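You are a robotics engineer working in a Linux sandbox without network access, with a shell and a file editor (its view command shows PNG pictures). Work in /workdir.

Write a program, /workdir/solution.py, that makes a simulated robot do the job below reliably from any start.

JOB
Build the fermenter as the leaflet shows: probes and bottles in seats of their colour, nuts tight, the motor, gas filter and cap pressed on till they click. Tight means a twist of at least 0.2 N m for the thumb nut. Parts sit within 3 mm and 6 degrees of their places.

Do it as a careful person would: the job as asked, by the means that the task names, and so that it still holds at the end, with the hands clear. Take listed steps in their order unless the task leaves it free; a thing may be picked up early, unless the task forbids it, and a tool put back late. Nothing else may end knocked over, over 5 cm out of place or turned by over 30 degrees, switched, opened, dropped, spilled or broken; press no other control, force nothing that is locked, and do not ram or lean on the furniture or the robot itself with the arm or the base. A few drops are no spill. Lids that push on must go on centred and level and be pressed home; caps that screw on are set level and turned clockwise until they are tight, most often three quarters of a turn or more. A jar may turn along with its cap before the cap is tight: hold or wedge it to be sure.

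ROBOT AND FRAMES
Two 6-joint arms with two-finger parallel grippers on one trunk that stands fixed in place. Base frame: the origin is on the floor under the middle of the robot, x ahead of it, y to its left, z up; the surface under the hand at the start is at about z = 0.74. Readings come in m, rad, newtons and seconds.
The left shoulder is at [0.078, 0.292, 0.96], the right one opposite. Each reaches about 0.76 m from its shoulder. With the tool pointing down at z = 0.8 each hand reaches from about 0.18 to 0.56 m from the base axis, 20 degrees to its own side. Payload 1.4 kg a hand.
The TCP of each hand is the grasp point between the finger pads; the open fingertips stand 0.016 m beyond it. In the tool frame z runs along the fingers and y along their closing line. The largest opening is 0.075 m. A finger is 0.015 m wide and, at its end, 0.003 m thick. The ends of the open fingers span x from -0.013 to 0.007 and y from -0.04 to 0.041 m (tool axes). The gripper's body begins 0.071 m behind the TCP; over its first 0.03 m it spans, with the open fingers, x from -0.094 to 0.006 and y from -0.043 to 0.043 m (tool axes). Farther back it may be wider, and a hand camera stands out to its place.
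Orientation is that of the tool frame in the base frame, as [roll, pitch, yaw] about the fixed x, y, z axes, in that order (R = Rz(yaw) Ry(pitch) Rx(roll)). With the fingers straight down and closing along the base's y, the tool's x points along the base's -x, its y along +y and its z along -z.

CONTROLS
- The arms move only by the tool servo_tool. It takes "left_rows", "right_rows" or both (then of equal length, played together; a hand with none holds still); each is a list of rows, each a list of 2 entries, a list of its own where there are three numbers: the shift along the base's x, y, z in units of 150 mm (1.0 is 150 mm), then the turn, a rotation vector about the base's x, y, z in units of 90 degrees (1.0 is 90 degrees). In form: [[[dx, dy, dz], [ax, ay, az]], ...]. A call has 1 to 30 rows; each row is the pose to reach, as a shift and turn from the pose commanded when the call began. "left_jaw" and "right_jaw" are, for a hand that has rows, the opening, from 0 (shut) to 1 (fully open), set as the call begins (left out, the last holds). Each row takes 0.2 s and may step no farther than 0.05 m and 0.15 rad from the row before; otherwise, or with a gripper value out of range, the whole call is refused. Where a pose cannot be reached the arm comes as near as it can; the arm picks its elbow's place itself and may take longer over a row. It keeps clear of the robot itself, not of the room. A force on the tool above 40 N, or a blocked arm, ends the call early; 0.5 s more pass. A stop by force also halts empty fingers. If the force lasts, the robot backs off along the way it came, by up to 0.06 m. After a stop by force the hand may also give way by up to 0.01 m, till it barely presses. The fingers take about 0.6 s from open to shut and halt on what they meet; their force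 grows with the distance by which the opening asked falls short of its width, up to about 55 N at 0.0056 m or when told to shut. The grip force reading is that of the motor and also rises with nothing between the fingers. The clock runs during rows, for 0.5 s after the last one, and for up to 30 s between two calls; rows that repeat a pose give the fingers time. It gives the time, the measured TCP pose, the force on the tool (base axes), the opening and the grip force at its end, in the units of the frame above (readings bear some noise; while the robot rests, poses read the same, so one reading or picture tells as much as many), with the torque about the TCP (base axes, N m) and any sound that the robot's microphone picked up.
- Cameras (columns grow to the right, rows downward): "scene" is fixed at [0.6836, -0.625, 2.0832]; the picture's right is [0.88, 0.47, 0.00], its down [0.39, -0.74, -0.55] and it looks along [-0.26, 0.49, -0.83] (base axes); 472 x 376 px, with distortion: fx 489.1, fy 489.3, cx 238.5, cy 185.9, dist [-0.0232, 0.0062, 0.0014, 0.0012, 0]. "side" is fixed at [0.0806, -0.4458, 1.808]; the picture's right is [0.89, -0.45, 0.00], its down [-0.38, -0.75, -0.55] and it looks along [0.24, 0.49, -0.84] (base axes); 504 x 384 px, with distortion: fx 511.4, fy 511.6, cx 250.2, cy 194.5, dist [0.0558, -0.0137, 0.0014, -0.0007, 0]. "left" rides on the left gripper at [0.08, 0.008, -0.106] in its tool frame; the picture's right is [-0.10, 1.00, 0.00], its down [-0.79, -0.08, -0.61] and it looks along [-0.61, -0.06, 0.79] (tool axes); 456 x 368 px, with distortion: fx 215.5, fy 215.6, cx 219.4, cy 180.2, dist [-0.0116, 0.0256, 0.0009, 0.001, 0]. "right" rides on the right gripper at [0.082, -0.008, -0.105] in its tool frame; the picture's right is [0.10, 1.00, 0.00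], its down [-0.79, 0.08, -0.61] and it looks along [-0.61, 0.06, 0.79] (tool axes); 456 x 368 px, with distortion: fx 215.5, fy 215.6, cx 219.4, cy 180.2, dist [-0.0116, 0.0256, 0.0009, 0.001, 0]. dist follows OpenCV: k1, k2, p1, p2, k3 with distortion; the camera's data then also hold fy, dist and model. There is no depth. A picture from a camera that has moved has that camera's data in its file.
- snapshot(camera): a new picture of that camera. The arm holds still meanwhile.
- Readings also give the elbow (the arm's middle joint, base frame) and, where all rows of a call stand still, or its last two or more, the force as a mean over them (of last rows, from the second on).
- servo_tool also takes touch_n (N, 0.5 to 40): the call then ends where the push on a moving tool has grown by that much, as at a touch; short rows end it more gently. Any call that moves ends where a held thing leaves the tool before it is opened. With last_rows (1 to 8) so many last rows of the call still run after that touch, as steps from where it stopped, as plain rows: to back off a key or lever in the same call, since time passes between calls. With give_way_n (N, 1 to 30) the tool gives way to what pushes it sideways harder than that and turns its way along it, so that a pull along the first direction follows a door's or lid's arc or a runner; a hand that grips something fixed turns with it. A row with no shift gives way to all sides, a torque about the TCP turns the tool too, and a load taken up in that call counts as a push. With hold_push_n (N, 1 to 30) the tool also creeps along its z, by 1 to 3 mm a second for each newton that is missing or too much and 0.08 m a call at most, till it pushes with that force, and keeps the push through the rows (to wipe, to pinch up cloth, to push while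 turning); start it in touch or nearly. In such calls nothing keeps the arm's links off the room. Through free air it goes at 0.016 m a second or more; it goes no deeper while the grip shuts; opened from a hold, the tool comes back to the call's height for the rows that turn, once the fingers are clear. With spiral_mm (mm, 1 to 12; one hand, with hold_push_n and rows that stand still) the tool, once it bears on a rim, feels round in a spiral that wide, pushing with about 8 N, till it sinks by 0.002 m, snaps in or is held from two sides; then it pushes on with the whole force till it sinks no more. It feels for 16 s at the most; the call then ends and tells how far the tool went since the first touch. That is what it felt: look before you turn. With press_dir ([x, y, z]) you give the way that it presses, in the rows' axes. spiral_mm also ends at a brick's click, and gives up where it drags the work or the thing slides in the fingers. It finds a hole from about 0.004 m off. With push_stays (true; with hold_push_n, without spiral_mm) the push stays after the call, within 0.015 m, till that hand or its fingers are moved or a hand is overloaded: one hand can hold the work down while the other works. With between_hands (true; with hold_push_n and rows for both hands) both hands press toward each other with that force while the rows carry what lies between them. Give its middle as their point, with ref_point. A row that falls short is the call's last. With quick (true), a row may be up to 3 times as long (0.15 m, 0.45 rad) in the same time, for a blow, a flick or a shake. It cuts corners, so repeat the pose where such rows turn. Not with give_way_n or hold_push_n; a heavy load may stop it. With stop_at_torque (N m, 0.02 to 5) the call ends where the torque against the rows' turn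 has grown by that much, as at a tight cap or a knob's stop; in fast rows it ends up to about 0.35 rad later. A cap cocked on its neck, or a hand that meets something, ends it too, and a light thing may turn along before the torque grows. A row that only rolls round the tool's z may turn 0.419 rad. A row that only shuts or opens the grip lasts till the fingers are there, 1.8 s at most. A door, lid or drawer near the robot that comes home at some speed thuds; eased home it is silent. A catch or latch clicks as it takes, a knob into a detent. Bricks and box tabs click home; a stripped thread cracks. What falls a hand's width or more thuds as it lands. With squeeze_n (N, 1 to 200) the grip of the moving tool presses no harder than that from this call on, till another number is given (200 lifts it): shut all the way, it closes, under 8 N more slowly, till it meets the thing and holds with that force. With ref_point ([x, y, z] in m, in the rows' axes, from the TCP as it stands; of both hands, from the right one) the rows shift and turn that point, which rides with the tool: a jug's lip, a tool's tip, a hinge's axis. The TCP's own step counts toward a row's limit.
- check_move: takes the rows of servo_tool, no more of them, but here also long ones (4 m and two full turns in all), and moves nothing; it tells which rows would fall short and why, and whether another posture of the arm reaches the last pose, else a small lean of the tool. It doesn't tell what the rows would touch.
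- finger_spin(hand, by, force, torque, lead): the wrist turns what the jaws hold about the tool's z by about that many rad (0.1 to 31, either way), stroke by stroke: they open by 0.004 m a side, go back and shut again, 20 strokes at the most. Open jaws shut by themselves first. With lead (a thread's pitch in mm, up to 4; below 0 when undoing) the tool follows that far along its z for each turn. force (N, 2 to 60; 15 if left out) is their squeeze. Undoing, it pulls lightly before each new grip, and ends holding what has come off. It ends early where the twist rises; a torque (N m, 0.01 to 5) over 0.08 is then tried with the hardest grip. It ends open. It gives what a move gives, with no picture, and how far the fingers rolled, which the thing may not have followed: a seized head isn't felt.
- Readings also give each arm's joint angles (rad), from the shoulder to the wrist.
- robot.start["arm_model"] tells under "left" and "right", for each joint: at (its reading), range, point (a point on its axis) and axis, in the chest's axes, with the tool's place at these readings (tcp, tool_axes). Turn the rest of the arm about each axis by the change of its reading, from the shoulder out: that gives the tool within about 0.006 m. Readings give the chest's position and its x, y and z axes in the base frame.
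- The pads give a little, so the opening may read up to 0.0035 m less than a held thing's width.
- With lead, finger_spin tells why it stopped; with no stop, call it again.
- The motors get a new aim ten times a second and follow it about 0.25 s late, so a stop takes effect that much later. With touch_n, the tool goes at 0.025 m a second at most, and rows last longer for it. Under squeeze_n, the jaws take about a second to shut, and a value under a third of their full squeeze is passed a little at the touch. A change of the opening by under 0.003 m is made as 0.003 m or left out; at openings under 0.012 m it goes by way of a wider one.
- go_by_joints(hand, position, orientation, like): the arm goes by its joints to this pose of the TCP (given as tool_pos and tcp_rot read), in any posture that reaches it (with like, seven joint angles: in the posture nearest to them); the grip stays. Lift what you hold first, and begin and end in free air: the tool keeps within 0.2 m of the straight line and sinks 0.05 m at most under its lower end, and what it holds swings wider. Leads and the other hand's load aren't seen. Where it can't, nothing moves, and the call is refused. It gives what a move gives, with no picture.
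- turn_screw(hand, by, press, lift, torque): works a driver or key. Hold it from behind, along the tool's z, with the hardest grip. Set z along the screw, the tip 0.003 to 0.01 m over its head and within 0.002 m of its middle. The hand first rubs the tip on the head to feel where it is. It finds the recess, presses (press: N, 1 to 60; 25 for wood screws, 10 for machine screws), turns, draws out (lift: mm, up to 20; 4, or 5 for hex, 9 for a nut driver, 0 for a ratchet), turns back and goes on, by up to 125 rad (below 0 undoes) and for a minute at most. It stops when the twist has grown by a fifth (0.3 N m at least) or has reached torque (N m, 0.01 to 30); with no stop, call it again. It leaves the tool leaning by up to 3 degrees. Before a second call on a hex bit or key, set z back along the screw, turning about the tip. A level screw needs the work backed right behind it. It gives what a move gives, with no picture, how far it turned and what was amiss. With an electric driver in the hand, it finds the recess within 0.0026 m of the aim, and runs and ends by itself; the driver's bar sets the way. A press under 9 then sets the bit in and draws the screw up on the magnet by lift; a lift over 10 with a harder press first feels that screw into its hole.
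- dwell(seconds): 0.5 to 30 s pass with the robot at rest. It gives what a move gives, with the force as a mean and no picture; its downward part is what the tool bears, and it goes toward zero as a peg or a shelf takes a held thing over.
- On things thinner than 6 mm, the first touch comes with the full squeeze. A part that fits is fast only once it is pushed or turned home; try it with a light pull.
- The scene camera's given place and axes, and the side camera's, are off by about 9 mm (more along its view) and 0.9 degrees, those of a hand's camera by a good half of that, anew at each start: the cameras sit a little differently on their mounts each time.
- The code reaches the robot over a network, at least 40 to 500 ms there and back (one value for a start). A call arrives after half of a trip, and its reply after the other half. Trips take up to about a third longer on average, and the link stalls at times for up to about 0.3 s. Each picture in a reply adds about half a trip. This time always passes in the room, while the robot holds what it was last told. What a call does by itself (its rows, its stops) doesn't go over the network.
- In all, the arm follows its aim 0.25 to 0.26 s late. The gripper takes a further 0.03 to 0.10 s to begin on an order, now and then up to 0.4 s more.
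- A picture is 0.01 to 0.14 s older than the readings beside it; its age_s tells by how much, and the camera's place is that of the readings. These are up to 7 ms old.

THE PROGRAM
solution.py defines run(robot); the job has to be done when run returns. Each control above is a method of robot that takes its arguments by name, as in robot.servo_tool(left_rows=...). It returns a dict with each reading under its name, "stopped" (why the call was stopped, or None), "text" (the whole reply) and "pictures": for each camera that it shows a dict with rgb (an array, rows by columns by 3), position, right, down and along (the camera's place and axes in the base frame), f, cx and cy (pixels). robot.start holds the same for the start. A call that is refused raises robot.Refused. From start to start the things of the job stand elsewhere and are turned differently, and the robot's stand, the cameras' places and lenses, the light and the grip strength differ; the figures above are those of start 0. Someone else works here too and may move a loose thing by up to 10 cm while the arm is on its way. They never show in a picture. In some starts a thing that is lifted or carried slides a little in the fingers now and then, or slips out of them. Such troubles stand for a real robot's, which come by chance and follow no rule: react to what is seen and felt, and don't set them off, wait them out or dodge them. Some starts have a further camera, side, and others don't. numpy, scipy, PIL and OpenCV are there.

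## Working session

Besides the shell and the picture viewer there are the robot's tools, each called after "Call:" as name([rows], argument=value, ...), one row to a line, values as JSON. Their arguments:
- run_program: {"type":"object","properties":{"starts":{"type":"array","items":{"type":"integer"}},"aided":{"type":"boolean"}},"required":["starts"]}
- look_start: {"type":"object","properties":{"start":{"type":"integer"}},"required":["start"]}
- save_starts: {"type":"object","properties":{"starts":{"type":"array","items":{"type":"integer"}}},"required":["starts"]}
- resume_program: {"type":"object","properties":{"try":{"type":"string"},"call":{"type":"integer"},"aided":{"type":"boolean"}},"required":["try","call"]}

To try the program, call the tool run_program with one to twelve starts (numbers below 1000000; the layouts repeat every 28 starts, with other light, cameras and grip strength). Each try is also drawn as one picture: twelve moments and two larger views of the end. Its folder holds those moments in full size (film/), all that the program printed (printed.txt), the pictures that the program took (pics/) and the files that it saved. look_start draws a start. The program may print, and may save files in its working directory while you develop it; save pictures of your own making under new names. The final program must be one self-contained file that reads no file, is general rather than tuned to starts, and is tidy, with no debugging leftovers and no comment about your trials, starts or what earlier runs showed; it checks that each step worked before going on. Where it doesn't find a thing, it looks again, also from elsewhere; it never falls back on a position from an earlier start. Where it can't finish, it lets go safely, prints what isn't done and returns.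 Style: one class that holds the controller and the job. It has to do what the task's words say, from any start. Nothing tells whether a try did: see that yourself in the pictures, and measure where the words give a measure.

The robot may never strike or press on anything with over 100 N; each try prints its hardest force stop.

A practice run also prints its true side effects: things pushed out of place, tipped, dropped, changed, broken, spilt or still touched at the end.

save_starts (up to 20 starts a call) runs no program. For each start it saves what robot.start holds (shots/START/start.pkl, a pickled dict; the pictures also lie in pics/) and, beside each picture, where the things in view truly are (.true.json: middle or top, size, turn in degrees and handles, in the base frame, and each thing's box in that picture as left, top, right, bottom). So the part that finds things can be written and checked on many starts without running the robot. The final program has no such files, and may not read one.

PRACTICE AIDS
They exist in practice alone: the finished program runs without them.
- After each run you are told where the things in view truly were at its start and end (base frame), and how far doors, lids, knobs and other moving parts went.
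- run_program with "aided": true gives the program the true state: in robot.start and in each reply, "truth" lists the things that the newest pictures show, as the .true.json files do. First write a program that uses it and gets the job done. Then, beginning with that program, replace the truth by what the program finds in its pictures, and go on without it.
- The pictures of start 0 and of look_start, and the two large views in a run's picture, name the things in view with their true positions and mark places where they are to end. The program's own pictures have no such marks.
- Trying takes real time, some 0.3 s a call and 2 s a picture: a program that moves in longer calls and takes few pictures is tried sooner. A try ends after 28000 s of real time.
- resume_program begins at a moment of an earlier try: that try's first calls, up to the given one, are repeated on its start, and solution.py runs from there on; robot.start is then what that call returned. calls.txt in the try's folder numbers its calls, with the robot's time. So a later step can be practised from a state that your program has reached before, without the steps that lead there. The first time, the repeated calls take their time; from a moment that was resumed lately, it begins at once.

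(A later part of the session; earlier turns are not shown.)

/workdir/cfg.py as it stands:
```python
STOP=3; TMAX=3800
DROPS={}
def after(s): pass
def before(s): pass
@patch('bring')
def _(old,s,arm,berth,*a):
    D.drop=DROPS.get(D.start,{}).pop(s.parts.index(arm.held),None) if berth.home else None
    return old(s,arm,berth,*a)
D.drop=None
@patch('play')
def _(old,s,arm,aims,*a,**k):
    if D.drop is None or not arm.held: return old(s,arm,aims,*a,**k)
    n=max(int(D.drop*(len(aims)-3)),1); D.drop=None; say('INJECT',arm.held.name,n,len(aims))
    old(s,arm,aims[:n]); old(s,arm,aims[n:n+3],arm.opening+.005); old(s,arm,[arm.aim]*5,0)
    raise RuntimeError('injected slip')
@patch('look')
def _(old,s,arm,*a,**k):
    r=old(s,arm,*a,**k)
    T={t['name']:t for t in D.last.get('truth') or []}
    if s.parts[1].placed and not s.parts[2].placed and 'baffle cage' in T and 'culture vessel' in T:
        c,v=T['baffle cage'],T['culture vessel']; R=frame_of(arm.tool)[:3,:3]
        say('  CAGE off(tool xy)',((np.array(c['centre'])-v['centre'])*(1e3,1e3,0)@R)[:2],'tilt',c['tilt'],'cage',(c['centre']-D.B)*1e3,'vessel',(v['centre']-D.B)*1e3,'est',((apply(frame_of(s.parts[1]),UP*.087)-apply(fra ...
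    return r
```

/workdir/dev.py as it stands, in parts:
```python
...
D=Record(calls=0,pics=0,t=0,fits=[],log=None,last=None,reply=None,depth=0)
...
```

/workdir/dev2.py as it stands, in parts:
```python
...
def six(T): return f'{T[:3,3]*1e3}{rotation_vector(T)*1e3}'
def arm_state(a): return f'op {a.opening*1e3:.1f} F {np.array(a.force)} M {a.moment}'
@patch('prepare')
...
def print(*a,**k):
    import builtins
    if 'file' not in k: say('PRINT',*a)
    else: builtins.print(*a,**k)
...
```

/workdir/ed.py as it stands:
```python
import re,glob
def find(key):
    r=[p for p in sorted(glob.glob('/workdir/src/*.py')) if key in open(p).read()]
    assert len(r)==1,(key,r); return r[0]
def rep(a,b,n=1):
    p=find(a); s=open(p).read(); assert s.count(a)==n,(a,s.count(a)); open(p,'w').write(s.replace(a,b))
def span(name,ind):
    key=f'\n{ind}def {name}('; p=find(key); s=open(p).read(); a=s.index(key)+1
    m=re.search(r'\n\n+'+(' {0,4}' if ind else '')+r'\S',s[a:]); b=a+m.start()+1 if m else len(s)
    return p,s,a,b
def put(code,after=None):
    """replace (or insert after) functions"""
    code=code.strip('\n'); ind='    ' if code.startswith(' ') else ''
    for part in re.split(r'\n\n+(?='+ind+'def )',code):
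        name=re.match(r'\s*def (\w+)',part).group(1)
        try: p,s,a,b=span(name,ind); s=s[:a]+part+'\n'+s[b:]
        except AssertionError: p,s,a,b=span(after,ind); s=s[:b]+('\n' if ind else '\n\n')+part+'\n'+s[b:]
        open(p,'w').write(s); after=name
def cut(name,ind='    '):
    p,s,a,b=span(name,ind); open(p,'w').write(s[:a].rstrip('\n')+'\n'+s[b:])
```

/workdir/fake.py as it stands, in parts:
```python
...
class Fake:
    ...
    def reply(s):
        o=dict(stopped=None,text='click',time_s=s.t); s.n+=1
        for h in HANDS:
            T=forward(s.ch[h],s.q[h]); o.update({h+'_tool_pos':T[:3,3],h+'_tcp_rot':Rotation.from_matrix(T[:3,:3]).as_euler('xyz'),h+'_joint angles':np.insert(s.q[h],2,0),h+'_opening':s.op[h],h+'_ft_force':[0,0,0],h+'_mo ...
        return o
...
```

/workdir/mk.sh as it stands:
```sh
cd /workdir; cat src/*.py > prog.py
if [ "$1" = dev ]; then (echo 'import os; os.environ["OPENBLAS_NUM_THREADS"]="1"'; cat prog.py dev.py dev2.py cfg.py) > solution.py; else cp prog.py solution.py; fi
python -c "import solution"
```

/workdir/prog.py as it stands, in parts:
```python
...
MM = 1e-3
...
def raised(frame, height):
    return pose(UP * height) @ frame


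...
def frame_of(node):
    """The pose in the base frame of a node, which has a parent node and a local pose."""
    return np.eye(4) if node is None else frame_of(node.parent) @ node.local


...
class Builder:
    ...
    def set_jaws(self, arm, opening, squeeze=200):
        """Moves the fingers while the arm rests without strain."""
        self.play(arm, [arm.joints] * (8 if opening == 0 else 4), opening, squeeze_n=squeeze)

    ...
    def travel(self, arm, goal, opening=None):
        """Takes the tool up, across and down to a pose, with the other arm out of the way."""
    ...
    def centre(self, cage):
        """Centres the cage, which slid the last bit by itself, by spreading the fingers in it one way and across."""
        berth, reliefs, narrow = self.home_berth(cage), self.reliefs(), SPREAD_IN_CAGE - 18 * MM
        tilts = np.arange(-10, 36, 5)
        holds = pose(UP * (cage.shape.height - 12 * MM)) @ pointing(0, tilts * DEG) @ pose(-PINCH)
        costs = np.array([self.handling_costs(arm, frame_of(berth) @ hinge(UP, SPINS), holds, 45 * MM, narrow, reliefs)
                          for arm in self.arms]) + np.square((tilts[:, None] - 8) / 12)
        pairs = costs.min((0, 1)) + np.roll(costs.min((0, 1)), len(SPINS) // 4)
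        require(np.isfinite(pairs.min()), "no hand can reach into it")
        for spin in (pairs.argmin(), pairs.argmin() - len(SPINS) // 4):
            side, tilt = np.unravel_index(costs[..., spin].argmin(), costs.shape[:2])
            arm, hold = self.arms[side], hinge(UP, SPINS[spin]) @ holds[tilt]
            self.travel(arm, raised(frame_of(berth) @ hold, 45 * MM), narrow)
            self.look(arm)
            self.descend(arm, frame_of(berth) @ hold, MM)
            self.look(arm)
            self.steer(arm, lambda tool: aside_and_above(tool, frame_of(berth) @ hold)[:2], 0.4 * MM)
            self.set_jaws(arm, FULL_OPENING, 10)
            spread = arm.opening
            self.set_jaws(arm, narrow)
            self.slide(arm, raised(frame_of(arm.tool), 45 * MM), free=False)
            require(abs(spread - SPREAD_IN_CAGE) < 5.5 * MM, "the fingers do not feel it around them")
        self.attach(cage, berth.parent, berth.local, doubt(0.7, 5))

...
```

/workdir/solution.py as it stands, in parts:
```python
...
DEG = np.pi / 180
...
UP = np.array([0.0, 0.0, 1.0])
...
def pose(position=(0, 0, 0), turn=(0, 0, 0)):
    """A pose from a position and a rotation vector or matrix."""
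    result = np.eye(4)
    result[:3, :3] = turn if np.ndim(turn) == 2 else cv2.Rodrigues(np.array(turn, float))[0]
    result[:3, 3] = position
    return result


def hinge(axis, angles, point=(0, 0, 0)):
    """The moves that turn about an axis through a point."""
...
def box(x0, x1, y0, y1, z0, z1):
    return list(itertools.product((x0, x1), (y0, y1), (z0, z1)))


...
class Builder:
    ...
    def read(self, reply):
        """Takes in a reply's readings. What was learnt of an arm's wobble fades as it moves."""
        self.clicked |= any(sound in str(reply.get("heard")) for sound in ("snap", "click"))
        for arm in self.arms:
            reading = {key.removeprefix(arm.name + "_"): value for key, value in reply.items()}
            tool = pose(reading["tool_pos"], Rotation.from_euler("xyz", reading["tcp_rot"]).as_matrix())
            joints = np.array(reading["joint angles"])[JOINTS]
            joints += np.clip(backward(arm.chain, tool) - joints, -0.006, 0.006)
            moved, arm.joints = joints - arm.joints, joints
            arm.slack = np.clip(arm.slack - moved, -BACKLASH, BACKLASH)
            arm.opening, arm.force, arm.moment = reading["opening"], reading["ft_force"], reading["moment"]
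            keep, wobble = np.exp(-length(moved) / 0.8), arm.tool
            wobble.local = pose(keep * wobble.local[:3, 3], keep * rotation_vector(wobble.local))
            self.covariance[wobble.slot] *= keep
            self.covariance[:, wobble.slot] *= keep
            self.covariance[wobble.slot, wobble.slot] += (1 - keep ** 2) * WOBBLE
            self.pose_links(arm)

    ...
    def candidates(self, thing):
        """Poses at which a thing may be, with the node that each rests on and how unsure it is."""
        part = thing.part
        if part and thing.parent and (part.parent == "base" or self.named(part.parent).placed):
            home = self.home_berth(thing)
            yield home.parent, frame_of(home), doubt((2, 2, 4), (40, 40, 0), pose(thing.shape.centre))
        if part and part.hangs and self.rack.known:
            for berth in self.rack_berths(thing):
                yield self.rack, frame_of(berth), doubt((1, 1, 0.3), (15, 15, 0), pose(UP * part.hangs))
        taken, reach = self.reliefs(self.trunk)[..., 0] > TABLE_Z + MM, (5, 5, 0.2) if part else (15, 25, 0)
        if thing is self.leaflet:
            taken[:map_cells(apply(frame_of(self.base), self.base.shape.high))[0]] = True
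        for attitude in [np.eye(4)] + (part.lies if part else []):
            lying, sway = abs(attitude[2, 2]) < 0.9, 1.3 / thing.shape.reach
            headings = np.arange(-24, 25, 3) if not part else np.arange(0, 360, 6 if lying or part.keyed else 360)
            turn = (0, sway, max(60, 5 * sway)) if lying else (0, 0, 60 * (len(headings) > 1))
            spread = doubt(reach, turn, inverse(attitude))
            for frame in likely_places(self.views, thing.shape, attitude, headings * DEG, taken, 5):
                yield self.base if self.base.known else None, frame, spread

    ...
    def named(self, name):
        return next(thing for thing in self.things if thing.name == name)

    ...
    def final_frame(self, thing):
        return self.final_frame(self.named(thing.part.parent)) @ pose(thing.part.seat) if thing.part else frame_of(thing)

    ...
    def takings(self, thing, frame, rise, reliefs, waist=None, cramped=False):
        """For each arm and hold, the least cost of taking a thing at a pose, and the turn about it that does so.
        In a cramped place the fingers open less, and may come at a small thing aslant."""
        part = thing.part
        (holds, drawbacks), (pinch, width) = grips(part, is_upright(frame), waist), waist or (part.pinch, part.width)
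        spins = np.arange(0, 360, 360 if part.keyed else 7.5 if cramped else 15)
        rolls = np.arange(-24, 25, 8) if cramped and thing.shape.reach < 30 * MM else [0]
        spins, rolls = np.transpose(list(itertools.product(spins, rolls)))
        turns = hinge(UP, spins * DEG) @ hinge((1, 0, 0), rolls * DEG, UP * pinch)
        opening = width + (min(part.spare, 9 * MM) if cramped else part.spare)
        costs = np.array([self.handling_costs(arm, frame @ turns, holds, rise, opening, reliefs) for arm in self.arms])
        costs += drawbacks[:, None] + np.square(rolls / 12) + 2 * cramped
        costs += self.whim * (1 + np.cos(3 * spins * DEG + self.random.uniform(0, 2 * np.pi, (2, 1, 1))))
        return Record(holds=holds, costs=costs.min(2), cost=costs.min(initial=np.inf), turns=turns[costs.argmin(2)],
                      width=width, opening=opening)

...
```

```bash
cd /workdir && cat > p_tmp.py <<'EOF'
from ed import *
rep('''            self.travel(arm, raised(frame_of(berth) @ hold, 45 * MM), narrow)
''','''            self.travel(arm, raised(frame_of(berth) @ hold, 45 * MM))
            self.set_jaws(arm, narrow)
''')
EOF
python p_tmp.py; rm p_tmp.py; awk 'length>120{print FILENAME":"FNR": "$0}' src/*.py; python -m pyflakes prog.py 2>&1 | head; cat src/b_math.py src/c_paints.py
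```

```text
src/e_parts.py:122:                         (box(-24, 24, 67.6, 72.8, 3.7, 100.3), "white"), (box(-34, 34, -206.8, 72.8, 0, 3.7), "white")]),
src/i_job.py:12:         return self.final_frame(self.named(thing.part.parent)) @ pose(thing.part.seat) if thing.part else frame_of(thing)
python3.13: No module named pyflakes


# ---------------------------------------------------------------- poses (4x4, singly or stacked)

def length(vectors):
    return np.sqrt(np.square(vectors).sum(-1))


def unit(vectors):
    return vectors / np.maximum(length(vectors), 1e-12)[..., None]


def wrap(angle):
    return (angle + np.pi) % (2 * np.pi) - np.pi


def polar(radius, degrees):
    return radius * np.cos(degrees * DEG), radius * np.sin(degrees * DEG)


def skew(v):
    return np.array([[0, -v[2], v[1]], [v[2], 0, -v[0]], [-v[1], v[0], 0]], float)


def pose(position=(0, 0, 0), turn=(0, 0, 0)):
    """A pose from a position and a rotation vector or matrix."""
    result = np.eye(4)
    result[:3, :3] = turn if np.ndim(turn) == 2 else cv2.Rodrigues(np.array(turn, float))[0]
    result[:3, 3] = position
    return result


def hinge(axis, angles, point=(0, 0, 0)):
    """The moves that turn about an axis through a point."""
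    across = np.zeros((4, 4))
    across[:3, :3] = skew(axis)
    across[:3, 3] = -skew(axis) @ point
    angles = np.asarray(angles)[..., None, None]
    return np.eye(4) + np.sin(angles) * across + (1 - np.cos(angles)) * (across @ across)


def apply(frame, points):
    """Many points in one frame, or one point in many."""
    return np.asarray(points, float) @ frame[..., :3, :3].swapaxes(-1, -2) + frame[..., :3, 3]


def raised(frame, height):
    return pose(UP * height) @ frame


def is_upright(frame):
    return frame[2, 2] > 0.9


def rotation_vector(frame):
    return Rotation.from_matrix(frame[..., :3, :3]).as_rotvec()


def adjoint(frame):
    """Carries a small move (shift, turn) from a frame's own axes to those it is given in."""
    turn = frame[:3, :3]
    return np.block([[turn, skew(frame[:3, 3]) @ turn], [np.zeros((3, 3)), turn]])


def swing(axis, start, end):
    """The angle about an axis from one direction to another."""
    return np.arctan2(np.cross(start, end) @ axis, (start * end).sum(-1) - (start @ axis) * (end @ axis))


def frame_of(node):
    """The pose in the base frame of a node, which has a parent node and a local pose."""
    return np.eye(4) if node is None else frame_of(node.parent) @ node.local


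def doubt(shift, turn, frame=None):
    """The covariance of a pose that is unsure by so many mm and mrad about a frame within it."""
    spread = np.diag(np.r_[np.ones(3) * shift, np.ones(3) * turn] * 1e-3)
    if frame is not None:
        spread = adjoint(frame) @ spread
    return spread @ spread.T


# ---------------------------------------------------------------- arm geometry

JOINTS = [0, 1, 3, 4, 5, 6]
SHOULDER, ELBOW, WRIST = 1, 2, [3, 4, 5]
STIFFNESS = np.array([80.0, 80.0, 80.0, 10.0, 10.0, 10.0])
FRICTION_LAG = np.array([0.004, 0.0, 0.002, 0.014, 0.015, 0.013])
LAG_PER_LEVER = np.array([0.0, 0.05, 0.048, 0.0, 0.0, 0.0])
DROOP_PER_LEVER = np.array([0.0, 0.005, 0.012, 0.0, 0.0, 0.0])
BACKLASH = np.array([0.0016, 0.0, 0.0, 0.0006, 0.0014, 0.001])
SAG_PER_LEVER = np.array([0.0, -0.028, 0.004, -0.082, -0.138, 0.0])
LEAST_BEND = 0.3
HAND_MIDDLE = (-0.044, 0.0, -0.12)


def make_chain(model, chest):
    points = np.array(model["point"])[JOINTS] + chest
    axes = unit(np.array(model["axis"])[JOINTS])
    at, (low, high) = np.array(model["at"])[JOINTS], np.array(model["range"])[JOINTS].T
    tool = pose(np.add(model["tcp"], chest), Rotation.from_matrix(np.transpose(model["tool_axes"])).as_matrix())
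    wrist = points[5] + axes[5] * ((points[4] - points[5]) @ axes[5])
    bend = swing(axes[1], points[2] - points[1], points[3] - points[2])
    low[ELBOW] = at[ELBOW] - bend + LEAST_BEND
    return Record(points=points, axes=axes, at=at, low=low + 0.01, high=high - 0.01, tool=tool, wrist=wrist, bend=bend)


def link_moves(chain, joints):
    turns = (hinge(chain.axes[k], joints[..., k] - chain.at[k], chain.points[k]) for k in range(6))
    return list(itertools.accumulate(turns, np.matmul))


def forward(chain, joints):
    return link_moves(chain, joints)[-1] @ chain.tool


def joint_rates(chain, joints, point):
    """For each joint, how a turn of it shifts a point of the tool and turns the tool."""
    moves = link_moves(chain, joints)
    spot = apply(moves[-1] @ chain.tool, point)
    axes = np.stack([move[..., :3, :3] @ axis for move, axis in zip(moves, chain.axes)], -2)
    levers = np.stack([spot - apply(move, centre) for move, centre in zip(moves, chain.points)], -2)
    return np.concatenate([np.cross(axes, levers), axes], -1)


def backward(chain, tools):
    """The joint angles for tool poses. Out of reach, the elbow comes out at its limit."""
    def solve(tools):
        points, axes = chain.points, chain.axes
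        move = tools @ inverse(chain.tool)
        waist = swing(axes[0], chain.wrist - points[0], apply(move, chain.wrist) - points[0])
        move = hinge(axes[0], -waist, points[0]) @ move
        pitch = swing(axes[1], axes[5], move[..., :3, :3] @ axes[5])
        reach = apply(move, chain.wrist) + apply(hinge(axes[1], pitch), points[3] - chain.wrist) - points[1]
        move = hinge(axes[1], -pitch) @ move
        lean = swing(axes[4], axes[5], move[..., :3, :3] @ axes[5])
        roll = swing(axes[5], axes[4], (hinge(axes[4], -lean) @ move)[..., :3, :3] @ axes[4])
        upper, fore = length(points[2] - points[1]), length(points[3] - points[2])
        cosine = (length(reach) ** 2 - upper ** 2 - fore ** 2) / (2 * upper * fore)
        bend = np.arccos(np.clip(cosine, -1, np.cos(LEAST_BEND)))
        lift = swing(axes[1], points[2] - points[1], reach)
        lift = lift - np.arctan2(fore * np.sin(bend), upper + fore * np.cos(bend))
        bend = bend - chain.bend
        return wrap(chain.at + np.stack([waist, lift, bend, pitch - lift - bend, lean, roll], -1))

    rough = solve(tools)
    return rough + np.clip(rough - solve(forward(chain, rough)), -0.01, 0.01)


def joint_room(chain, joints):
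    return np.minimum(joints - chain.low, chain.high - joints).min(-1)


def even_rows(chain, path, stride):
    """The joint angles, after the first of a path, that step the tool by at most a stride."""
    rows = []
    for start, end in zip(path, path[1:]):
        tools = forward(chain, np.linspace(start, end, 9))
        steps = inverse(tools[:-1]) @ tools[1:]
        longest = max(length(steps[:, :3, 3]).max(), length(rotation_vector(steps)).max() / 3)
        rows.extend(np.linspace(start, end, int(8 * longest / stride) + 2)[1:])
    return np.array(rows)


# ---------------------------------------------------------------- paints

# Colours are (log brightness, red against green, blue against yellow), in pictures scaled so that
# the table shows TABLE_RGB. For each paint: its colour facing up, facing sideways, and the spread.
TABLE_RGB = np.array([0.33, 0.42, 0.53], np.float32)
PAINTS = {
    "unknown": ((-0.7, -0.07, 0.1), (-0.7, -0.07, 0.1), (0.7, 0.15, 0.25)),
    "void": ((-1.0, -0.1, 0.2), (-1.0, -0.1, 0.2), (0.7, 0.15, 0.25)),
    "table": ((-0.8, -0.19, 0.33), (-0.8, -0.19, 0.33), (0.3, 0.05, 0.08)),
    "paper": ((-0.5, -0.06, 0.06), (-0.6, -0.06, 0.06), (0.35, 0.05, 0.09)),
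    "white": ((-0.37, -0.06, 0.06), (-0.64, -0.07, 0.09), (0.28, 0.05, 0.08)),
    "glass": ((-0.25, -0.1, 0.11), (-0.58, -0.12, 0.14), (0.22, 0.05, 0.08)),
    "steel": ((-0.6, -0.08, 0.1), (-0.9, -0.09, 0.13), (0.38, 0.05, 0.09)),
    "chrome": ((-0.6, -0.08, 0.1), (-0.9, -0.12, 0.19), (0.42, 0.06, 0.11)),
    "black": ((-1.54, -0.07, 0.1), (-1.8, -0.06, 0.08), (0.3, 0.07, 0.11)),
    "robot": ((-1.45, -0.07, 0.1), (-1.7, -0.07, 0.1), (0.35, 0.07, 0.1)),
    "hole": ((-1.6, -0.13, 0.2), (-1.6, -0.13, 0.2), (0.5, 0.12, 0.2)),
    "red": ((-1.0, 0.85, -0.52), (-1.5, 0.81, -0.46), (0.35, 0.22, 0.18)),
    "maroon": ((-1.9, 0.6, -0.35), (-2.0, 0.6, -0.35), (0.5, 0.45, 0.3)),
    "orange": ((-0.82, 0.71, -0.8), (-1.2, 0.65, -0.69), (0.3, 0.14, 0.18)),
    "yellow": ((-0.76, 0.17, -0.92), (-0.97, 0.17, -0.88), (0.3, 0.09, 0.2)),
    "gold": ((-0.95, 0.2, -0.79), (-1.45, 0.12, -0.65), (0.42, 0.11, 0.22)),
    "beige": ((-0.6, 0.02, -0.2), (-0.95, 0.0, -0.15), (0.35, 0.06, 0.11)),
    "green": ((-1.2, -0.75, -0.11), (-1.38, -0.7, -0.12), (0.3, 0.17, 0.13)),
    "blue": ((-1.06, -0.32, 0.89), (-1.35, -0.28, 0.81), (0.3, 0.1, 0.16)),
}
PAINT = {name: number for number, name in enumerate(PAINTS)}
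PAINT_TOP, PAINT_SIDE, PAINT_SPREAD = np.array(list(PAINTS.values()), np.float32).transpose(1, 0, 2)
```

```bash
cd /workdir && cat src/d_vision.py
```

```text
# ---------------------------------------------------------------- shapes and rays

CELL, PLAN_CELL = 2 * MM, 3 * MM
MAP_CORNER = np.array([-0.1, -0.8])
MAP_SIZE = (520, 880)
WORK_AREA = (0.15, -0.66), (0.78, 0.84)
MARGINS = np.array([0, 2, 4, 8, 16, 28]) * MM


def make_shape(lathes=(), blocks=()):
    """A shape from turned profiles (x, y, [(r, z, paint)]) and convex blocks (corners, paint),
    both in mm, with sample points along its edges."""
    bands, hulls, points, tangents, corners = [], [], [], [], []
    for x, y, profile in lathes:
        centre = np.array([x, y, 0]) * MM
        for (r0, z0, _), (r1, z1, paint) in zip(profile, profile[1:]):
            bands.append((x * MM, y * MM, r0 * MM, z0 * MM, r1 * MM, z1 * MM, PAINT[paint]))
        for r, z in dict.fromkeys((r, z) for r, z, _ in profile if r > 0):
            count = int(np.sqrt(round(r) + 1) * 9)
            angles = np.arange(count) * 2 * np.pi / count
            ring = np.c_[np.cos(angles), np.sin(angles), 0 * angles] * r * MM
            points.append(centre + ring + UP * z * MM)
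            tangents.append(np.cross(UP, ring) * 2 * np.pi / count)
    for vertices, paint in blocks:
        vertices = np.array(vertices, float) * MM
        hull = ConvexHull(vertices)
        hulls.append((np.unique(hull.equations.round(6), axis=0), PAINT[paint]))
        corners.append(vertices)
        creases = sorted(sorted(set(hull.simplices[face]) & set(hull.simplices[other]))
                         for face, others in enumerate(hull.neighbors) for other in others
                         if face < other and hull.equations[face, :3] @ hull.equations[other, :3] < 0.8)
        for a, b in vertices[creases]:
            count = int(length(b - a) / (5.03 * MM)) + 1
            points.append(a + np.outer(np.arange(count) + 0.5, b - a) / count)
            tangents.append(np.tile((b - a) / count, (count, 1)))
    cloud = np.vstack(points + corners)
    centre = (cloud.min(0) + cloud.max(0)) / 2
    skin = np.vstack([cloud[::4], cloud[::4] * (1, 1, 0)]) if cloud[:, 2].min() > 10 * MM else cloud[::3]
    return Record(bands=np.array(bands).reshape(-1, 7), hulls=hulls, points=np.vstack(points), skin=skin,
                  tangents=np.vstack(tangents), centre=centre, reach=length(cloud - centre).max(),
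                  low=cloud.min(0) - MM, high=cloud.max(0) + MM, height=cloud[:, 2].max())


def box(x0, x1, y0, y1, z0, z1):
    return list(itertools.product((x0, x1), (y0, y1), (z0, z1)))


def tube(inner, outer, foot, top, paint, at=(0, 0)):
    corners = (inner, foot), (outer, foot), (outer, top), (inner, top), (inner, foot)
    return *at, [(r, z, paint) for r, z in corners]


def disc(radius, height, paint, at=(0, 0)):
    return *at, [(radius, height + 0.05, paint), (0, height + 0.05, paint)]


def stack(*levels, at=(0, 0), foot=0):
    """A solid profile from levels of (radius or a cone's two radii, top, paint)."""
    profile = [(0, foot, levels[0][2])]
    for radii, top, paint in levels:
        lower, upper = np.broadcast_to(radii, 2)
        radius, height, below = profile[-1]
        if lower != radius:
            profile.append((lower, height, paint if lower > radius else below))
        profile.append((upper, top, paint))
    return *at, profile + [(0, *profile[-1][1:])]


def shape_edges(shape, eye):
    """Points and steps along the creases of a shape and its outlines as seen from a point."""
    points, tangents = [shape.points], [shape.tangents]
    for x, y, r0, z0, r1, z1, _ in shape.bands:
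        if z1 - z0 < 1.7 * MM:
            continue
        cosine = (r0 + (r1 - r0) * (eye[2] - z0) / (z1 - z0)) / (np.hypot(eye[0] - x, eye[1] - y) + 1e-9)
        if abs(cosine) >= 1:
            continue
        count = int((z1 - z0) / (2.53 * MM)) + 1
        for side in (-1, 1):
            angle = np.arctan2(eye[1] - y, eye[0] - x) + side * np.arccos(cosine)
            c, s = np.cos(angle), np.sin(angle)
            step = np.array([(r1 - r0) * c, (r1 - r0) * s, z1 - z0]) / count
            points.append((x + r0 * c, y + r0 * s, z0) + (np.arange(count)[:, None] + 0.5) * step)
            tangents.append(np.broadcast_to(step, (count, 3)))
    return np.vstack(points), np.vstack(tangents)


def cast_shape(shape, eye, rays):
    """Depth, paint and surface normal where rays first meet a shape (all in its frame)."""
    count = len(rays)
    depth, paint, normal = np.full(count, np.inf), np.zeros(count, int), np.zeros((count, 3))
    rows = np.arange(count)
    if len(shape.bands):
        x, y, r0, z0, r1, z1, paints = shape.bands.T
        ex, ey = eye[0] - x, eye[1] - y
        dx, dy, dz = rays[:, :1], rays[:, 1:2], rays[:, 2:]
        flat = z0 == z1
        slope = (r1 - r0) / np.where(flat, 1, z1 - z0)
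        r_eye = r0 + slope * (eye[2] - z0)
        dd, de, ee = dx * dx + dy * dy, dx * ex + dy * ey, ex * ex + ey * ey
        a, b = dd - (slope * dz) ** 2, de - r_eye * slope * dz
        t = (-b - np.sign(z1 - z0) * np.sqrt(b * b - a * (ee - r_eye ** 2))) / a
        t = np.where(flat, (z0 - eye[2]) / dz, t)
        z, rr = eye[2] + t * dz, (dd * t + 2 * de) * t + ee
        within = np.where(flat, (rr - r0 * r0) * (rr - r1 * r1), (z - z0) * (z - z1)) <= 0
        t = np.where(within & (t > 0), t, np.inf)
        k = t.argmin(1)
        depth, paint = t[rows, k], paints[k].astype(int)
        outward = unit(np.c_[ex[k], ey[k]] + np.minimum(depth, 9)[:, None] * rays[:, :2])
        normal = unit(np.c_[outward * (z1 - z0)[k, None], (r0 - r1)[k]])
    for planes, hull_paint in shape.hulls:
        rate = rays @ planes[:, :3].T
        t = -(planes[:, :3] @ eye + planes[:, 3]) / rate
        entry = np.where(rate < 0, t, -np.inf)
        k = entry.argmax(1)
        near = entry[rows, k]
        hit = (near > 0) & (near < np.where(rate >= 0, t, np.inf).min(1)) & (near < depth)
        depth[hit], paint[hit], normal[hit] = near[hit], hull_paint, planes[k[hit], :3]
    return depth, paint, normal


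def cast(scene, camera, rays):
    """Depth, paint, normal and owner of what rays (camera axes, z = 1) meet in a scene, which
    is a list of (shape, pose)."""
    eye, rays = camera[:3, 3], rays @ camera[:3, :3].T
    with np.errstate(all="ignore"):
        depth = (TABLE_Z - eye[2]) / rays[:, 2]
        spot = eye[:2] + depth[:, None] * rays[:, :2]
        on_table = (depth > 0) & (abs(spot - (0.5, 0.1)) < (0.36, 0.8)).all(1)
        depth = np.where(on_table, depth, 9.0)
        paint = np.where(on_table, PAINT["table"], PAINT["unknown"])
        normal, owner = np.tile(UP, (len(rays), 1)), np.full(len(rays), -1)
        for index, (shape, frame) in enumerate(scene):
            local_eye, local = (eye - frame[:3, 3]) @ frame[:3, :3], rays @ frame[:3, :3]
            t0, t1 = (shape.low - local_eye) / local, (shape.high - local_eye) / local
            near = np.flatnonzero(np.minimum(t0, t1).max(1).clip(0) < np.maximum(t0, t1).min(1))
            if len(near):
                t, p, n = cast_shape(shape, local_eye, local[near])
                first = t < depth[near] + np.where(owner[near] < 0, 0.02, 0)
                near = near[first]
                depth[near], paint[near], owner[near] = t[first], p[first], index
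                normal[near] = n[first] @ frame[:3, :3].T
    return depth, paint, normal, owner


def top_view(shape, frame):
    """The map cells that a shape covers, with its height and paint in each."""
    corners = apply(frame, box(*np.c_[shape.low, shape.high].ravel()))
    (x0, y0), (x1, y1) = map_cells(corners.min(0)), map_cells(corners.max(0))
    cells = np.mgrid[x0:x1 + 1, y0:y1 + 1].reshape(2, -1).T
    eye = frame[:3, 3] + 30 * UP
    rays = np.c_[(cells * CELL + MAP_CORNER - eye[:2]) / 30, -np.ones(len(cells))]
    with np.errstate(all="ignore"):
        depth, paint, _ = cast_shape(shape, apply(inverse(frame), eye), rays @ frame[:3, :3])
    hit = np.isfinite(depth)
    return cells[hit], eye[2] - depth[hit], paint[hit]


def map_cells(points):
    return np.clip(((points[..., :2] - MAP_CORNER) / CELL + 0.5).astype(int), 0, np.subtract(MAP_SIZE, 1))


def heights_at(relief, points):
    cells = map_cells(points)
    return relief[cells[..., 0], cells[..., 1]]


# ---------------------------------------------------------------- pictures

def project(view, points):
    return points[..., :2] / np.maximum(points[..., 2:], 1e-3) * view.focal + view.centre


def pixel_rays(view, pixels):
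    return np.c_[(pixels - view.centre) / view.focal, np.ones(len(pixels))]


def in_picture(view, pixels, margin=0):
    return ((pixels >= margin) & (pixels <= view.size - 1 - margin)).all(-1)


def sample(image, pixels):
    """Image values at a two-dimensional array of pixel places."""
    return cv2.remap(image, pixels.astype(np.float32), None, cv2.INTER_LINEAR, borderMode=cv2.BORDER_REPLICATE)


def camera_pose(picture):
    axes = np.transpose([picture[key] for key in ("right", "down", "along")])
    return pose(picture["position"], Rotation.from_matrix(axes).as_matrix())


def make_view(picture):
    """An undistorted picture with its colours as (log brightness, red, blue) against the table's."""
    focal = np.array([picture["f"], picture.get("fy", picture["f"])])
    centre = np.array([picture["cx"], picture["cy"]])
    matrix = np.array([[focal[0], 0, centre[0]], [0, focal[1], centre[1]], [0, 0, 1]])
    rgb = np.asarray(picture["rgb"], np.float32)
    size = rgb.shape[1::-1]
    maps = cv2.initUndistortRectifyMap(matrix, np.array(picture.get("dist", np.zeros(5)), float), None, matrix,
                                       size, cv2.CV_32FC1)
    rgb = cv2.GaussianBlur(cv2.remap(rgb, *maps, cv2.INTER_CUBIC, borderMode=cv2.BORDER_REPLICATE), (0, 0), 0.55)
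    view = Record(focal=focal, centre=centre, matrix=matrix, size=np.array(size), camera=camera_pose(picture))
    pixels = np.mgrid[2:size[0]:4, 2:size[1]:4].reshape(2, -1).T
    logs = np.log(rgb[pixels[:, 1], pixels[:, 0]].clip(0) + 4)
    blueness = logs[:, 2] - logs[:, 0]
    usable = (abs(logs[:, 1] - logs[:, 0] - 0.53 * blueness) < 0.12) & (logs[:, 1] > 3.5) & (blueness < 0.85)
    usable &= (pixel_rays(view, pixels) @ view.camera[2, :3] < 0) | (usable.sum() < 50)
    if usable.sum() > 20:
        logs = logs[usable & (abs(blueness - np.percentile(blueness[usable], 93) + 0.04) < 0.08)]
    table = np.exp(np.median(logs, 0)) - 4
    view.rgb = (rgb * TABLE_RGB / table).clip(0).astype(np.float32)
    red, green, blue = cv2.split(view.rgb)
    grey = (red + green + blue) / 3 + 0.04
    view.colour = cv2.merge([np.log(grey), (red - green) / grey, (blue - (red + green) / 2) / grey])
    return view


def remoteness(view, shape, frame):
    """How far off a shape is, with allowance for its size; infinite outside the picture."""
    x, y, z = middle = apply(inverse(view.camera) @ frame, shape.centre)
    return length(middle) - 2 * shape.reach if max(abs(x), 1.2 * abs(y)) < z + 1.5 * shape.reach else np.inf


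def likeness(colour, mean, spread):
    return 1 / (1 + np.square(np.square((colour - mean) / spread).sum(-1) / 9))


def visible_edges(view, shape, frame, others):
    """The edge samples of a shape that show in a view, with the colours expected on their two
    sides and the rates at which a small move of the shape shifts them across the picture."""
    scene = [(shape, frame)] + others
    relative = inverse(view.camera) @ frame
    points, steps = shape_edges(shape, inverse(relative)[:3, 3])
    seen = apply(relative, points)
    pixels = project(view, seen)
    keep = np.flatnonzero(in_picture(view, pixels, 5) & (seen[:, 2] > 0.03))
    keep = keep[cast(scene, view.camera, pixel_rays(view, pixels[keep]))[0] > seen[keep, 2] - 0.7 * MM]
    along = (project(view, apply(relative, points[keep] + 0.01 * steps[keep])) - pixels[keep]) * 100
    across = unit(along[:, ::-1] * (1, -1))
    beside = pixel_rays(view, np.vstack([pixels[keep] - 0.8 * across, pixels[keep] + 0.8 * across]))
    depth, paint, normal, owner = (np.stack(np.split(both, 2)) for both in cast(scene, view.camera, beside))
    good = (paint[0] != paint[1]) | (abs(normal[0, :, 2] - normal[1, :, 2]) > 0.6)
    good &= (depth.min(0) > seen[keep, 2] - 12 * MM) & (np.choose(depth.argmin(0), owner) == 0)
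    good &= (paint != PAINT["void"]).all(0)
    keep, across, paint = keep[good], across[good], paint[:, good]
    colours = PAINT_SIDE[paint] + (PAINT_TOP[paint] - PAINT_SIDE[paint]) * normal[:, good, 2:]
    spreads = PAINT_SPREAD[paint]
    contrast = length((colours[1] - colours[0]) / np.hypot(*spreads))
    scaled = across * view.focal / seen[keep, 2:]
    gradient = np.c_[scaled, -(scaled * seen[keep, :2]).sum(1) / seen[keep, 2]] @ relative[:3, :3]
    return Record(pixels=pixels[keep], across=across, colours=colours, spreads=spreads,
                  weight=np.minimum(length(along[good]) / 4, 1) * np.clip(contrast / 2.5, 0.3, 1),
                  rates=np.c_[gradient, np.cross(points[keep], gradient)])


def find_edges(view, edges, reach):
    """For each edge sample, the offsets and merits of the three likeliest edges within reach."""
    offsets = np.arange(-reach - 2, reach + 2.1, 0.5)
    spots = edges.pixels[:, None] + offsets[:, None] * edges.across[:, None]
    aside = edges.across[:, None, ::-1] * (0.7, -0.7)
    rgb = sample(view.rgb, spots + aside) + sample(view.rgb, spots - aside)
    colour = sample(view.colour, spots)
    brightest = colour[:, 2 * reach - 2:2 * reach + 11, 0].max(1)
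    shade = min(np.median(brightest - edges.colours[..., 0].max(0)), 0)
    rise = rgb[:, 2:] - rgb[:, :-2]
    slope = np.sqrt(np.square(rise @ (0.3, 0.59, 0.11)) + 0.15 * np.square(rise).sum(-1))
    slope = slope[:, :-2] + 2 * slope[:, 1:-1] + slope[:, 2:]
    before, here, after = slope[:, 1:-3], slope[:, 2:-2], slope[:, 3:-1]
    peak = (here > before) & (here >= after)
    place = offsets[4:-4] + 0.25 * peak * (after - before) / np.maximum(2 * here - before - after, 1e-9)
    means, spreads = edges.colours[:, :, None] + (0.7 * shade, 0, 0), edges.spreads[:, :, None]
    step = means[1] - means[0]
    axis = step / np.square(spreads).sum(0)
    contrast = ((colour[:, 7:-1] - colour[:, 1:-7]) * axis).sum(-1) / ((step * axis).sum(-1) + 1e-6)
    match = 0.15 + likeness(colour[:, :-8], means[0], spreads[0])
    match *= 0.15 + likeness(colour[:, 8:], means[1], spreads[1])
    sharp = here / (rgb[:, 4:-4].mean(-1) + 0.3)
    merit = peak * np.clip(contrast * 2, 0, 1) * np.minimum(match, 1) * np.clip((sharp - 0.04) / 0.12, 0, 1)
    best = np.argsort(-merit * np.exp(-0.5 * (offsets[4:-4] / reach) ** 2), 1)[:, :3]
    return np.take_along_axis(place, best, 1), np.take_along_axis(merit, best, 1)


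def likeliest_move(edges, offsets, merits, spread):
    """The move of a shape, out of a shrinking cloud of random ones, that meets the most edges."""
    random = np.random.default_rng(0)
    some = random.permutation(len(offsets))[:200]
    rates, offsets, merits = edges.rates[some], offsets[some].T, (merits * edges.weight[:, None])[some].T
    values, vectors = np.linalg.eigh(spread)
    root = vectors * np.sqrt(values.clip(0))
    best, cloud = np.zeros((1, 6)), np.eye(6)
    for count in (600, 250, 250, 150, 150, 150):
        draws = np.vstack([np.zeros(6), best[0], random.multivariate_normal(best.mean(0), cloud, count)])
        shifts = draws @ (rates @ root).T
        tolerance = 0.8 + 0.4 * shifts.std(0).mean()
        scores = (merits / (1 + ((offsets - shifts[:, None]) / tolerance) ** 2)).max(1).sum(1)
        best = draws[np.argsort(0.004 * np.square(draws).sum(1) - scores / edges.weight[some].sum())[:15]]
        cloud = 1.3 * np.cov(best.T) + 0.05 * cloud
    return root @ best[0]


def fit_shape(view, shape, frame, spread, others):
    """Fits a shape, whose pose is unsure by a covariance, to a view. Gives what the view says about
    the move (information, pull), how much edge should show (evidence) and the share that does."""
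    move, unsure = np.zeros(6), spread
    for _ in range(4):
        edges = visible_edges(view, shape, frame @ pose(move[:3], move[3:]), others)
        if edges.weight.sum() < 3:
            return Record(move=move, evidence=0.0, support=0.0)
        rates, rows = edges.rates, np.arange(len(edges.rates))
        blur = np.sqrt(np.percentile((rates @ unsure * rates).sum(1), 90))
        offsets, merits = find_edges(view, edges, int(np.clip(2.5 * blur + 2, 3, 32)))
        step = likeliest_move(edges, offsets, merits, unsure) if blur > 1.5 else np.zeros(6)
        for tolerance in np.array([1.8, 1.2, 0.9, 0.9]) * max(1, blur / 5):
            chances = merits * np.exp(-0.5 * ((offsets - (rates @ step)[:, None]) / tolerance) ** 2)
            trust = chances.max(1) * edges.weight
            weighted = rates.T * trust / (0.6 * tolerance) ** 2
            information, pull = weighted @ rates, weighted @ (offsets[rows, chances.argmax(1)] + rates @ move)
            step = np.linalg.solve(np.eye(6) + spread @ information, spread @ pull) - move
        move, unsure = move + step, unsure * 0.12
        if blur < 5 and abs(rates @ step).max() < 2:
            break
    return Record(move=move, information=information, pull=pull, evidence=edges.weight.sum(),
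                  support=trust.sum() / edges.weight.sum(), shift=np.sqrt(np.mean((rates @ move) ** 2)))


def likely_places(views, shape, attitude, headings, taken, count):
    """The poses on the table, off the taken map cells, at which a shape's paints best match some views."""
    middle = np.array(MAP_SIZE) // 2
    cells, heights, paints = top_view(shape, pose((*(middle * CELL + MAP_CORNER), TABLE_Z)) @ attitude)
    covered = np.zeros(MAP_SIZE, np.uint8)
    covered[tuple(cells.T)] = 1
    around = np.argwhere(cv2.dilate(covered, np.ones((13, 13))) > cv2.dilate(covered, np.ones((7, 7))))
    keys = paints * 1000 + (heights / max(6 * MM, np.ptp(heights) / 5)).astype(int)
    groups = sorted((keys == key for key in np.unique(keys)), key=np.sum)[-6:]
    layers = [(cells[group], np.median(heights[group]), paints[group][0], group.sum() ** 0.3)
              for group in groups if group.sum() > 12]
    layers.append((around, TABLE_Z, PAINT["table"], 0.4 * sum(layer[3] for layer in layers)))
    (x0, y0), (x1, y1) = WORK_AREA
    grid = np.moveaxis(np.mgrid[x0:x1:PLAN_CELL, y0:y1:PLAN_CELL], 0, -1)
    free, (rows, columns) = ~heights_at(taken, grid), grid.shape[:2]
    width = int(3 * length(cells - middle).max() * CELL / PLAN_CELL) + 3
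    scores = np.zeros((len(headings), rows, columns), np.float32)
    for spots, height, paint, weight in layers:
        spots = (np.random.default_rng(0).permutation(spots)[:36] - middle) * CELL / PLAN_CELL
        plan = paint_plan(views, paint, height, free.shape)
        if paint != PAINT["table"]:
            plan -= 0.7 * cv2.blur(plan, (width, width)).clip(-0.25)
        plan = np.pad(np.float32(np.where(free, plan, -0.6) * weight / len(spots)), width)
        for score, heading in zip(scores, headings):
            for x, y in np.rint(spots @ hinge(UP, heading)[:2, :2].T).astype(int) + width:
                score += plan[x:x + rows, y:y + columns]
    best = scores.max(0)
    for _ in range(count):
        x, y = np.unravel_index(best.argmax(), best.shape)
        yield pose((*grid[x, y], TABLE_Z), UP * headings[scores[:, x, y].argmax()]) @ attitude
        cv2.circle(best, (int(y), int(x)), 5 + width // 16, -99.0, -1)


def paint_plan(views, paint, height, size):
    """A map of the work area that tells how well the views agree that there is a paint at a height."""
    colour = 0.7 * PAINT_TOP[paint] + 0.3 * PAINT_SIDE[paint]
    scaling = np.c_[np.eye(3), -colour] / (PAINT_SPREAD[paint] * (4.5, 2.7, 2.7))[:, None]
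    plane = np.array([[0, PLAN_CELL, WORK_AREA[0][0]], [PLAN_CELL, 0, WORK_AREA[0][1]], [0, 0, height], [0, 0, 1]])
    total = np.zeros((*size, 2), np.float32)
    for view in views:
        unlike = cv2.transform(np.square(cv2.transform(view.colour, scaling)), np.ones((1, 3)))
        votes = 1 / (1 + unlike * unlike) - 0.4
        warp = view.matrix @ (inverse(view.camera) @ plane)[:3]
        total += cv2.warpPerspective(cv2.merge([votes * view.open, view.open]), warp, size[::-1],
                                     flags=cv2.INTER_LINEAR | cv2.WARP_INVERSE_MAP)
    return total[..., 0] / (total[..., 1] + 0.3)


def open_table(view, scene):
    """A weight for each pixel: how closely it shows a part of the table with nothing known on it."""
    grid = np.mgrid[1.5:view.size[0]:4, 1.5:view.size[1]:4]
    rays = pixel_rays(view, grid.reshape(2, -1).T)
    depth, _, _, owner = cast(scene, view.camera, rays)
    weight = ((owner < 0) * np.clip((0.75 - depth) / 0.4, 0, 1)).reshape(grid.shape[1:]).T
    return cv2.resize(cv2.erode(weight.astype(np.float32), np.ones((2, 2))), tuple(view.size))


def paint_samples(shape, count):
    """Points spread evenly over the turned surfaces of a shape, with their paints."""
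    _, _, r0, z0, r1, z1, paints = shape.bands.T
    areas = np.cumsum((r0 + r1) * np.hypot(r1 - r0, z1 - z0) * (paints != PAINT["void"]))
    steps = np.arange(count) + 0.5
    x, y, r0, z0, r1, z1, paints = shape.bands[np.searchsorted(areas, steps / count * areas[-1])].T
    share = steps * np.sqrt(2) % 1
    dx, dy = polar(r0 + share * (r1 - r0), 137.5 * steps)
    return np.c_[x + dx, y + dy, z0 + share * (z1 - z0)], paints.astype(int)


def resemblance(colours, paints):
    """How much colours look like paints, whichever way these face."""
    return likeness(colours, ((PAINT_TOP + PAINT_SIDE) / 2)[paints], (PAINT_SPREAD * (1.5, 0.9, 0.9))[paints])


def expect(view, scene):
    """Notes for each pixel of a view how far off the known scene is, and how well that explains its colour."""
    grid = np.mgrid[0.5:view.size[0]:2, 0.5:view.size[1]:2]
    depth, paints = (cv2.resize(np.float32(layer).reshape(grid.shape[1:]).T, tuple(view.size), interpolation=0)
                     for layer in cast(scene, view.camera, pixel_rays(view, grid.reshape(2, -1).T))[:2])
    shifted = (np.roll(paints.astype(int), shift, (0, 1)) for shift in itertools.product((-1, 1), (-1, 1)))
    view.depth, view.explained = depth, np.max([resemblance(view.colour, layer) for layer in shifted], 0)


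def pixels_showing(view, seen):
    """The picture indices of points in a camera's frame, and whether the known scene leaves them in sight."""
    pixels = project(view, seen)
    x, y = np.moveaxis(np.clip(pixels + 0.5, 0, view.size - 1).astype(int), -1, 0)
    return y, x, in_picture(view, pixels) & (seen[..., 2] < view.depth[y, x] + 2 * MM)


def cover(view, shape, frame):
    """How much more of a view is explained with a shape at a pose than without it, and how much it covers."""
    patch = np.mgrid[-1.3:1.3:70j, -1.3:1.3:70j, 0:1].reshape(3, -1).T
    patch = apply(inverse(view.camera) @ frame, shape.centre) + shape.reach * patch
    rays = patch / patch[:, 2:].clip(0.01)
    depth, paints, _, owner = cast([(shape, frame)], view.camera, rays)
    y, x, shown = pixels_showing(view, rays * depth[:, None])
    gains = (resemblance(view.colour[y, x], paints) - view.explained[y, x])[shown & (owner == 0)]
    return gains.sum(), len(gains)


def stray_poses(views, shape, attitudes, relief, middle, extent, random):
    """Poses around a point, on top of anything and at any lean, that put a shape's paints where some views show
    them unexpectedly. A crowd of random poses is jiggled, and thinned out with some left in every region."""
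    points, paints = paint_samples(shape, 32)
    paints, kinds = np.unique(paints, return_inverse=True)
    votes = [np.array([resemblance(view.colour, paint) - view.explained + 0.4 for paint in paints]) for view in views]
    feet = np.vstack([points, random.permutation(shape.skin[ConvexHull(shape.skin).vertices])[:32]])

    def jiggled(frames, scale):
        sizes = scale * random.uniform(0, 1, (2, len(frames), 1)) * random.normal(size=(2, len(frames), 3))
        pivots, moves = random.choice(points, len(frames)), np.tile(np.eye(4), (len(frames), 1, 1))
        turns = Rotation.from_rotvec(sizes[0] / shape.reach)
        moves[:, :3, :3], moves[:, :3, 3] = turns.as_matrix(), pivots - turns.apply(pivots) + sizes[1] / 2
        frames = frames @ moves
        spots, ceilings = scatter(frames, feet), random.uniform(TABLE_Z, TABLE_Z + 0.2, (len(frames), 1))
        ground = heights_at(relief, spots)
        frames[:, 2, 3] += (np.where(ground < ceilings, ground, TABLE_Z) - spots[..., 2]).max(1)
        total, count = 0, len(points) / 2
        for view, vote in zip(views, votes):
            seen = scatter(inverse(view.camera) @ frames, points)
            y, x, shown = pixels_showing(view, seen)
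            weights = shown * np.clip((0.6 - seen[..., 2]) / 0.3, 0, 1)
            total, count = total + (vote[kinds, y, x] * weights).sum(1), count + weights.sum(1)
        return frames, total / count

    frames = hinge(UP, random.uniform(0, 2 * np.pi, 20000)) @ random.choice(attitudes, 20000)
    frames[:, :2, 3] += random.normal(middle[:2], extent, (len(frames), 2))
    frames, scores = jiggled(frames, 0.7 * shape.reach)
    for count, rounds, scale in ((2500, 8, 24), (600, 30, 14), (150, 70, 8), (24, 60, 4)):
        regions = apply(frames, shape.centre)[:, :2] // 0.06 @ (1, 100)
        order = np.lexsort((-scores, regions))
        ranks = np.arange(len(order)) - np.searchsorted(regions[order], regions[order])
        best = order[np.argsort(2 * ranks / count - scores[order])[:count]]
        frames, scores = frames[best], scores[best]
        for _ in range(rounds):
            others, rivals = jiggled(frames, scale * MM)
            frames, scores = np.where((rivals > scores)[:, None, None], others, frames), np.maximum(rivals, scores)
    return frames[scores > 0.3]


def reliefs_of(tops):
    """Height maps of top views, widened by each of the margins."""
    relief = np.full(MAP_SIZE, TABLE_Z, np.float32)
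    for cells, heights, _ in tops:
        np.maximum.at(relief, tuple(cells.T), heights.astype(np.float32))
    layers = [relief]
    for radius in np.rint(np.diff(MARGINS) / CELL).astype(int):
        brush = np.hypot(*np.mgrid[-radius:radius + 1, -radius:radius + 1]) < radius + 0.3
        layers.append(cv2.dilate(layers[-1], brush.astype(np.uint8)))
    return cv2.merge(layers)


def visibility(cameras, spots, relief):
    """How well each spot shows, past the hand and over a relief, from each pose of a hand camera."""
    sights = cameras[:, None, :3, 3] - spots
    x, y, z = np.moveaxis(-sights @ cameras[:, :3, :3], -1, 0)
    shown = (abs(x) < 0.92 * z) & (y < -0.2 * z) & (y > -0.76 * z)
    which, spot = np.nonzero(shown)
    slopes = sights[which, spot] / sights[which, spot, 2:]
    for height in (0.02, 0.04, 0.06, 0.08, 0.095, 0.105, 0.13, 0.17):
        points = spots[spot] + height * slopes
        shown[which, spot] &= heights_at(relief, points) < points[:, 2]
    return shown * np.clip((0.62 - length(sights)) / 0.22, 0, 1)
```

```bash
cd /workdir && cat > p_tmp.py <<'EOF'
from ed import *
rep('''(box(-24, 24, 67.6, 72.8, 3.7, 100.3), "white"), (box(-34''','''(box(-24, 24, 67.6, 72.8, 3.7, 100.3), "white"),
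                        (box(-34''')
rep('''        return self.final_frame(self.named(thing.part.parent)) @ pose(thing.part.seat) if thing.part else frame_of(thing)''',
'''        part = thing.part
        return self.final_frame(self.named(part.parent)) @ pose(part.seat) if part else frame_of(thing)''')
rep('''        rolls = np.arange(-24, 25, 8) if cramped''','''        slants = np.arange(-24, 25, 8) if cramped''')
rep('''spins, rolls = np.transpose(list(itertools.product(spins, rolls)))''','''spins, slants = np.transpose(list(itertools.product(spins, slants)))''')
rep('''hinge((1, 0, 0), rolls * DEG, UP * pinch)''','''hinge((1, 0, 0), slants * DEG, UP * pinch)''')
rep('''np.square(rolls / 12)''','''np.square(slants / 12)''')
EOF
python p_tmp.py; rm p_tmp.py; awk 'length>120{print FILENAME":"FNR": "$0}' src/*.py; ./mk.sh; python - <<'EOF'
import ast,re,collections
src=open('/workdir/solution.py').read(); t=ast.parse(src)
names=collections.Counter(re.findall(r'[A-Za-z_]\w*',src))
for n in ast.walk(t):
    if isinstance(n,(ast.FunctionDef,)):
        if names[n.name]<2: print('unused def',n.name)
        stores={x.id for x in ast.walk(n) if isinstance(x,ast.Name) and isinstance(x.ctx,ast.Store)}|{a.arg for a in n.args.args}
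        loads={x.id for x in ast.walk(n) if isinstance(x,ast.Name) and isinstance(x.ctx,ast.Load)}
        u=stores-loads-{'_','self'}
        if u: print(n.name,'unused',u)
    if isinstance(n,ast.Name) and isinstance(n.ctx,ast.Store) and n.id.isupper() and names[n.id]<2: print('unused const',n.id)
attrs_l={x.attr for x in ast.walk(t) if isinstance(x,ast.Attribute) and isinstance(x.ctx,ast.Load)}
attrs_s={x.attr for x in ast.walk(t) if isinstance(x,ast.Attribute) and isinstance(x.ctx,ast.Store)}
kw={k.arg for x in ast.walk(t) if isinstance(x,ast.Call) and getattr(x.func,'id',getattr(x.func,'attr',''))in('Record','add_node') for k in x.keywords}
print('attrs never read',(attrs_s|kw)-attrs_l)
EOF
python fake.py "[7,17]" | cut -c1-300; cp -r src old/src_run034
```

```text
likely_places unused {'score'}
unused def __init__
attrs never read {None, 'force'}
7 [430.8 200.3] 873s 372c 122p cpu30  Cl3.1/5 Cl1.3/15Tl150 FISH ('black tube', 'right', 6, 17, array([50.,  0.])) nutR45:18>Tl180Tl180 greL55:18 blaR55:15 conR30:17>
17 [430.8 100.3] 781s 338c 108p cpu21  Cl1.3/15 Cl3.1/5Tl135Tl180Tl180 greR45:16 bluR40:14 conR50:15 filR50:19>
```

```bash
cd /workdir && cat > p_tmp.py <<'EOF'
from ed import *
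rep('''arm.opening, arm.force, arm.moment = reading["opening"], reading["ft_force"], reading["moment"]''','''arm.opening, arm.moment = reading["opening"], reading["moment"]''')
s=open('dev2.py').read().replace("np.array(a.force)",'np.array(D.reply[a.name+"_ft_force"])'); open('dev2.py','w').write(s)
EOF
python p_tmp.py; rm p_tmp.py; grep -n "\.force" dev.py dev2.py cfg.py src/*.py | cut -c1-120; ./mk.sh; rm -rf old/src_run034; cp -r src old/src_run034; head -3 solution.py; tail -4 solution.py
```

```text
"""Builds the bench fermenter with two soft, imprecise arms.

Every part is known by its shape. The hand cameras fit these shapes to the edges in their


def run(robot):
    Builder(robot).build()
```

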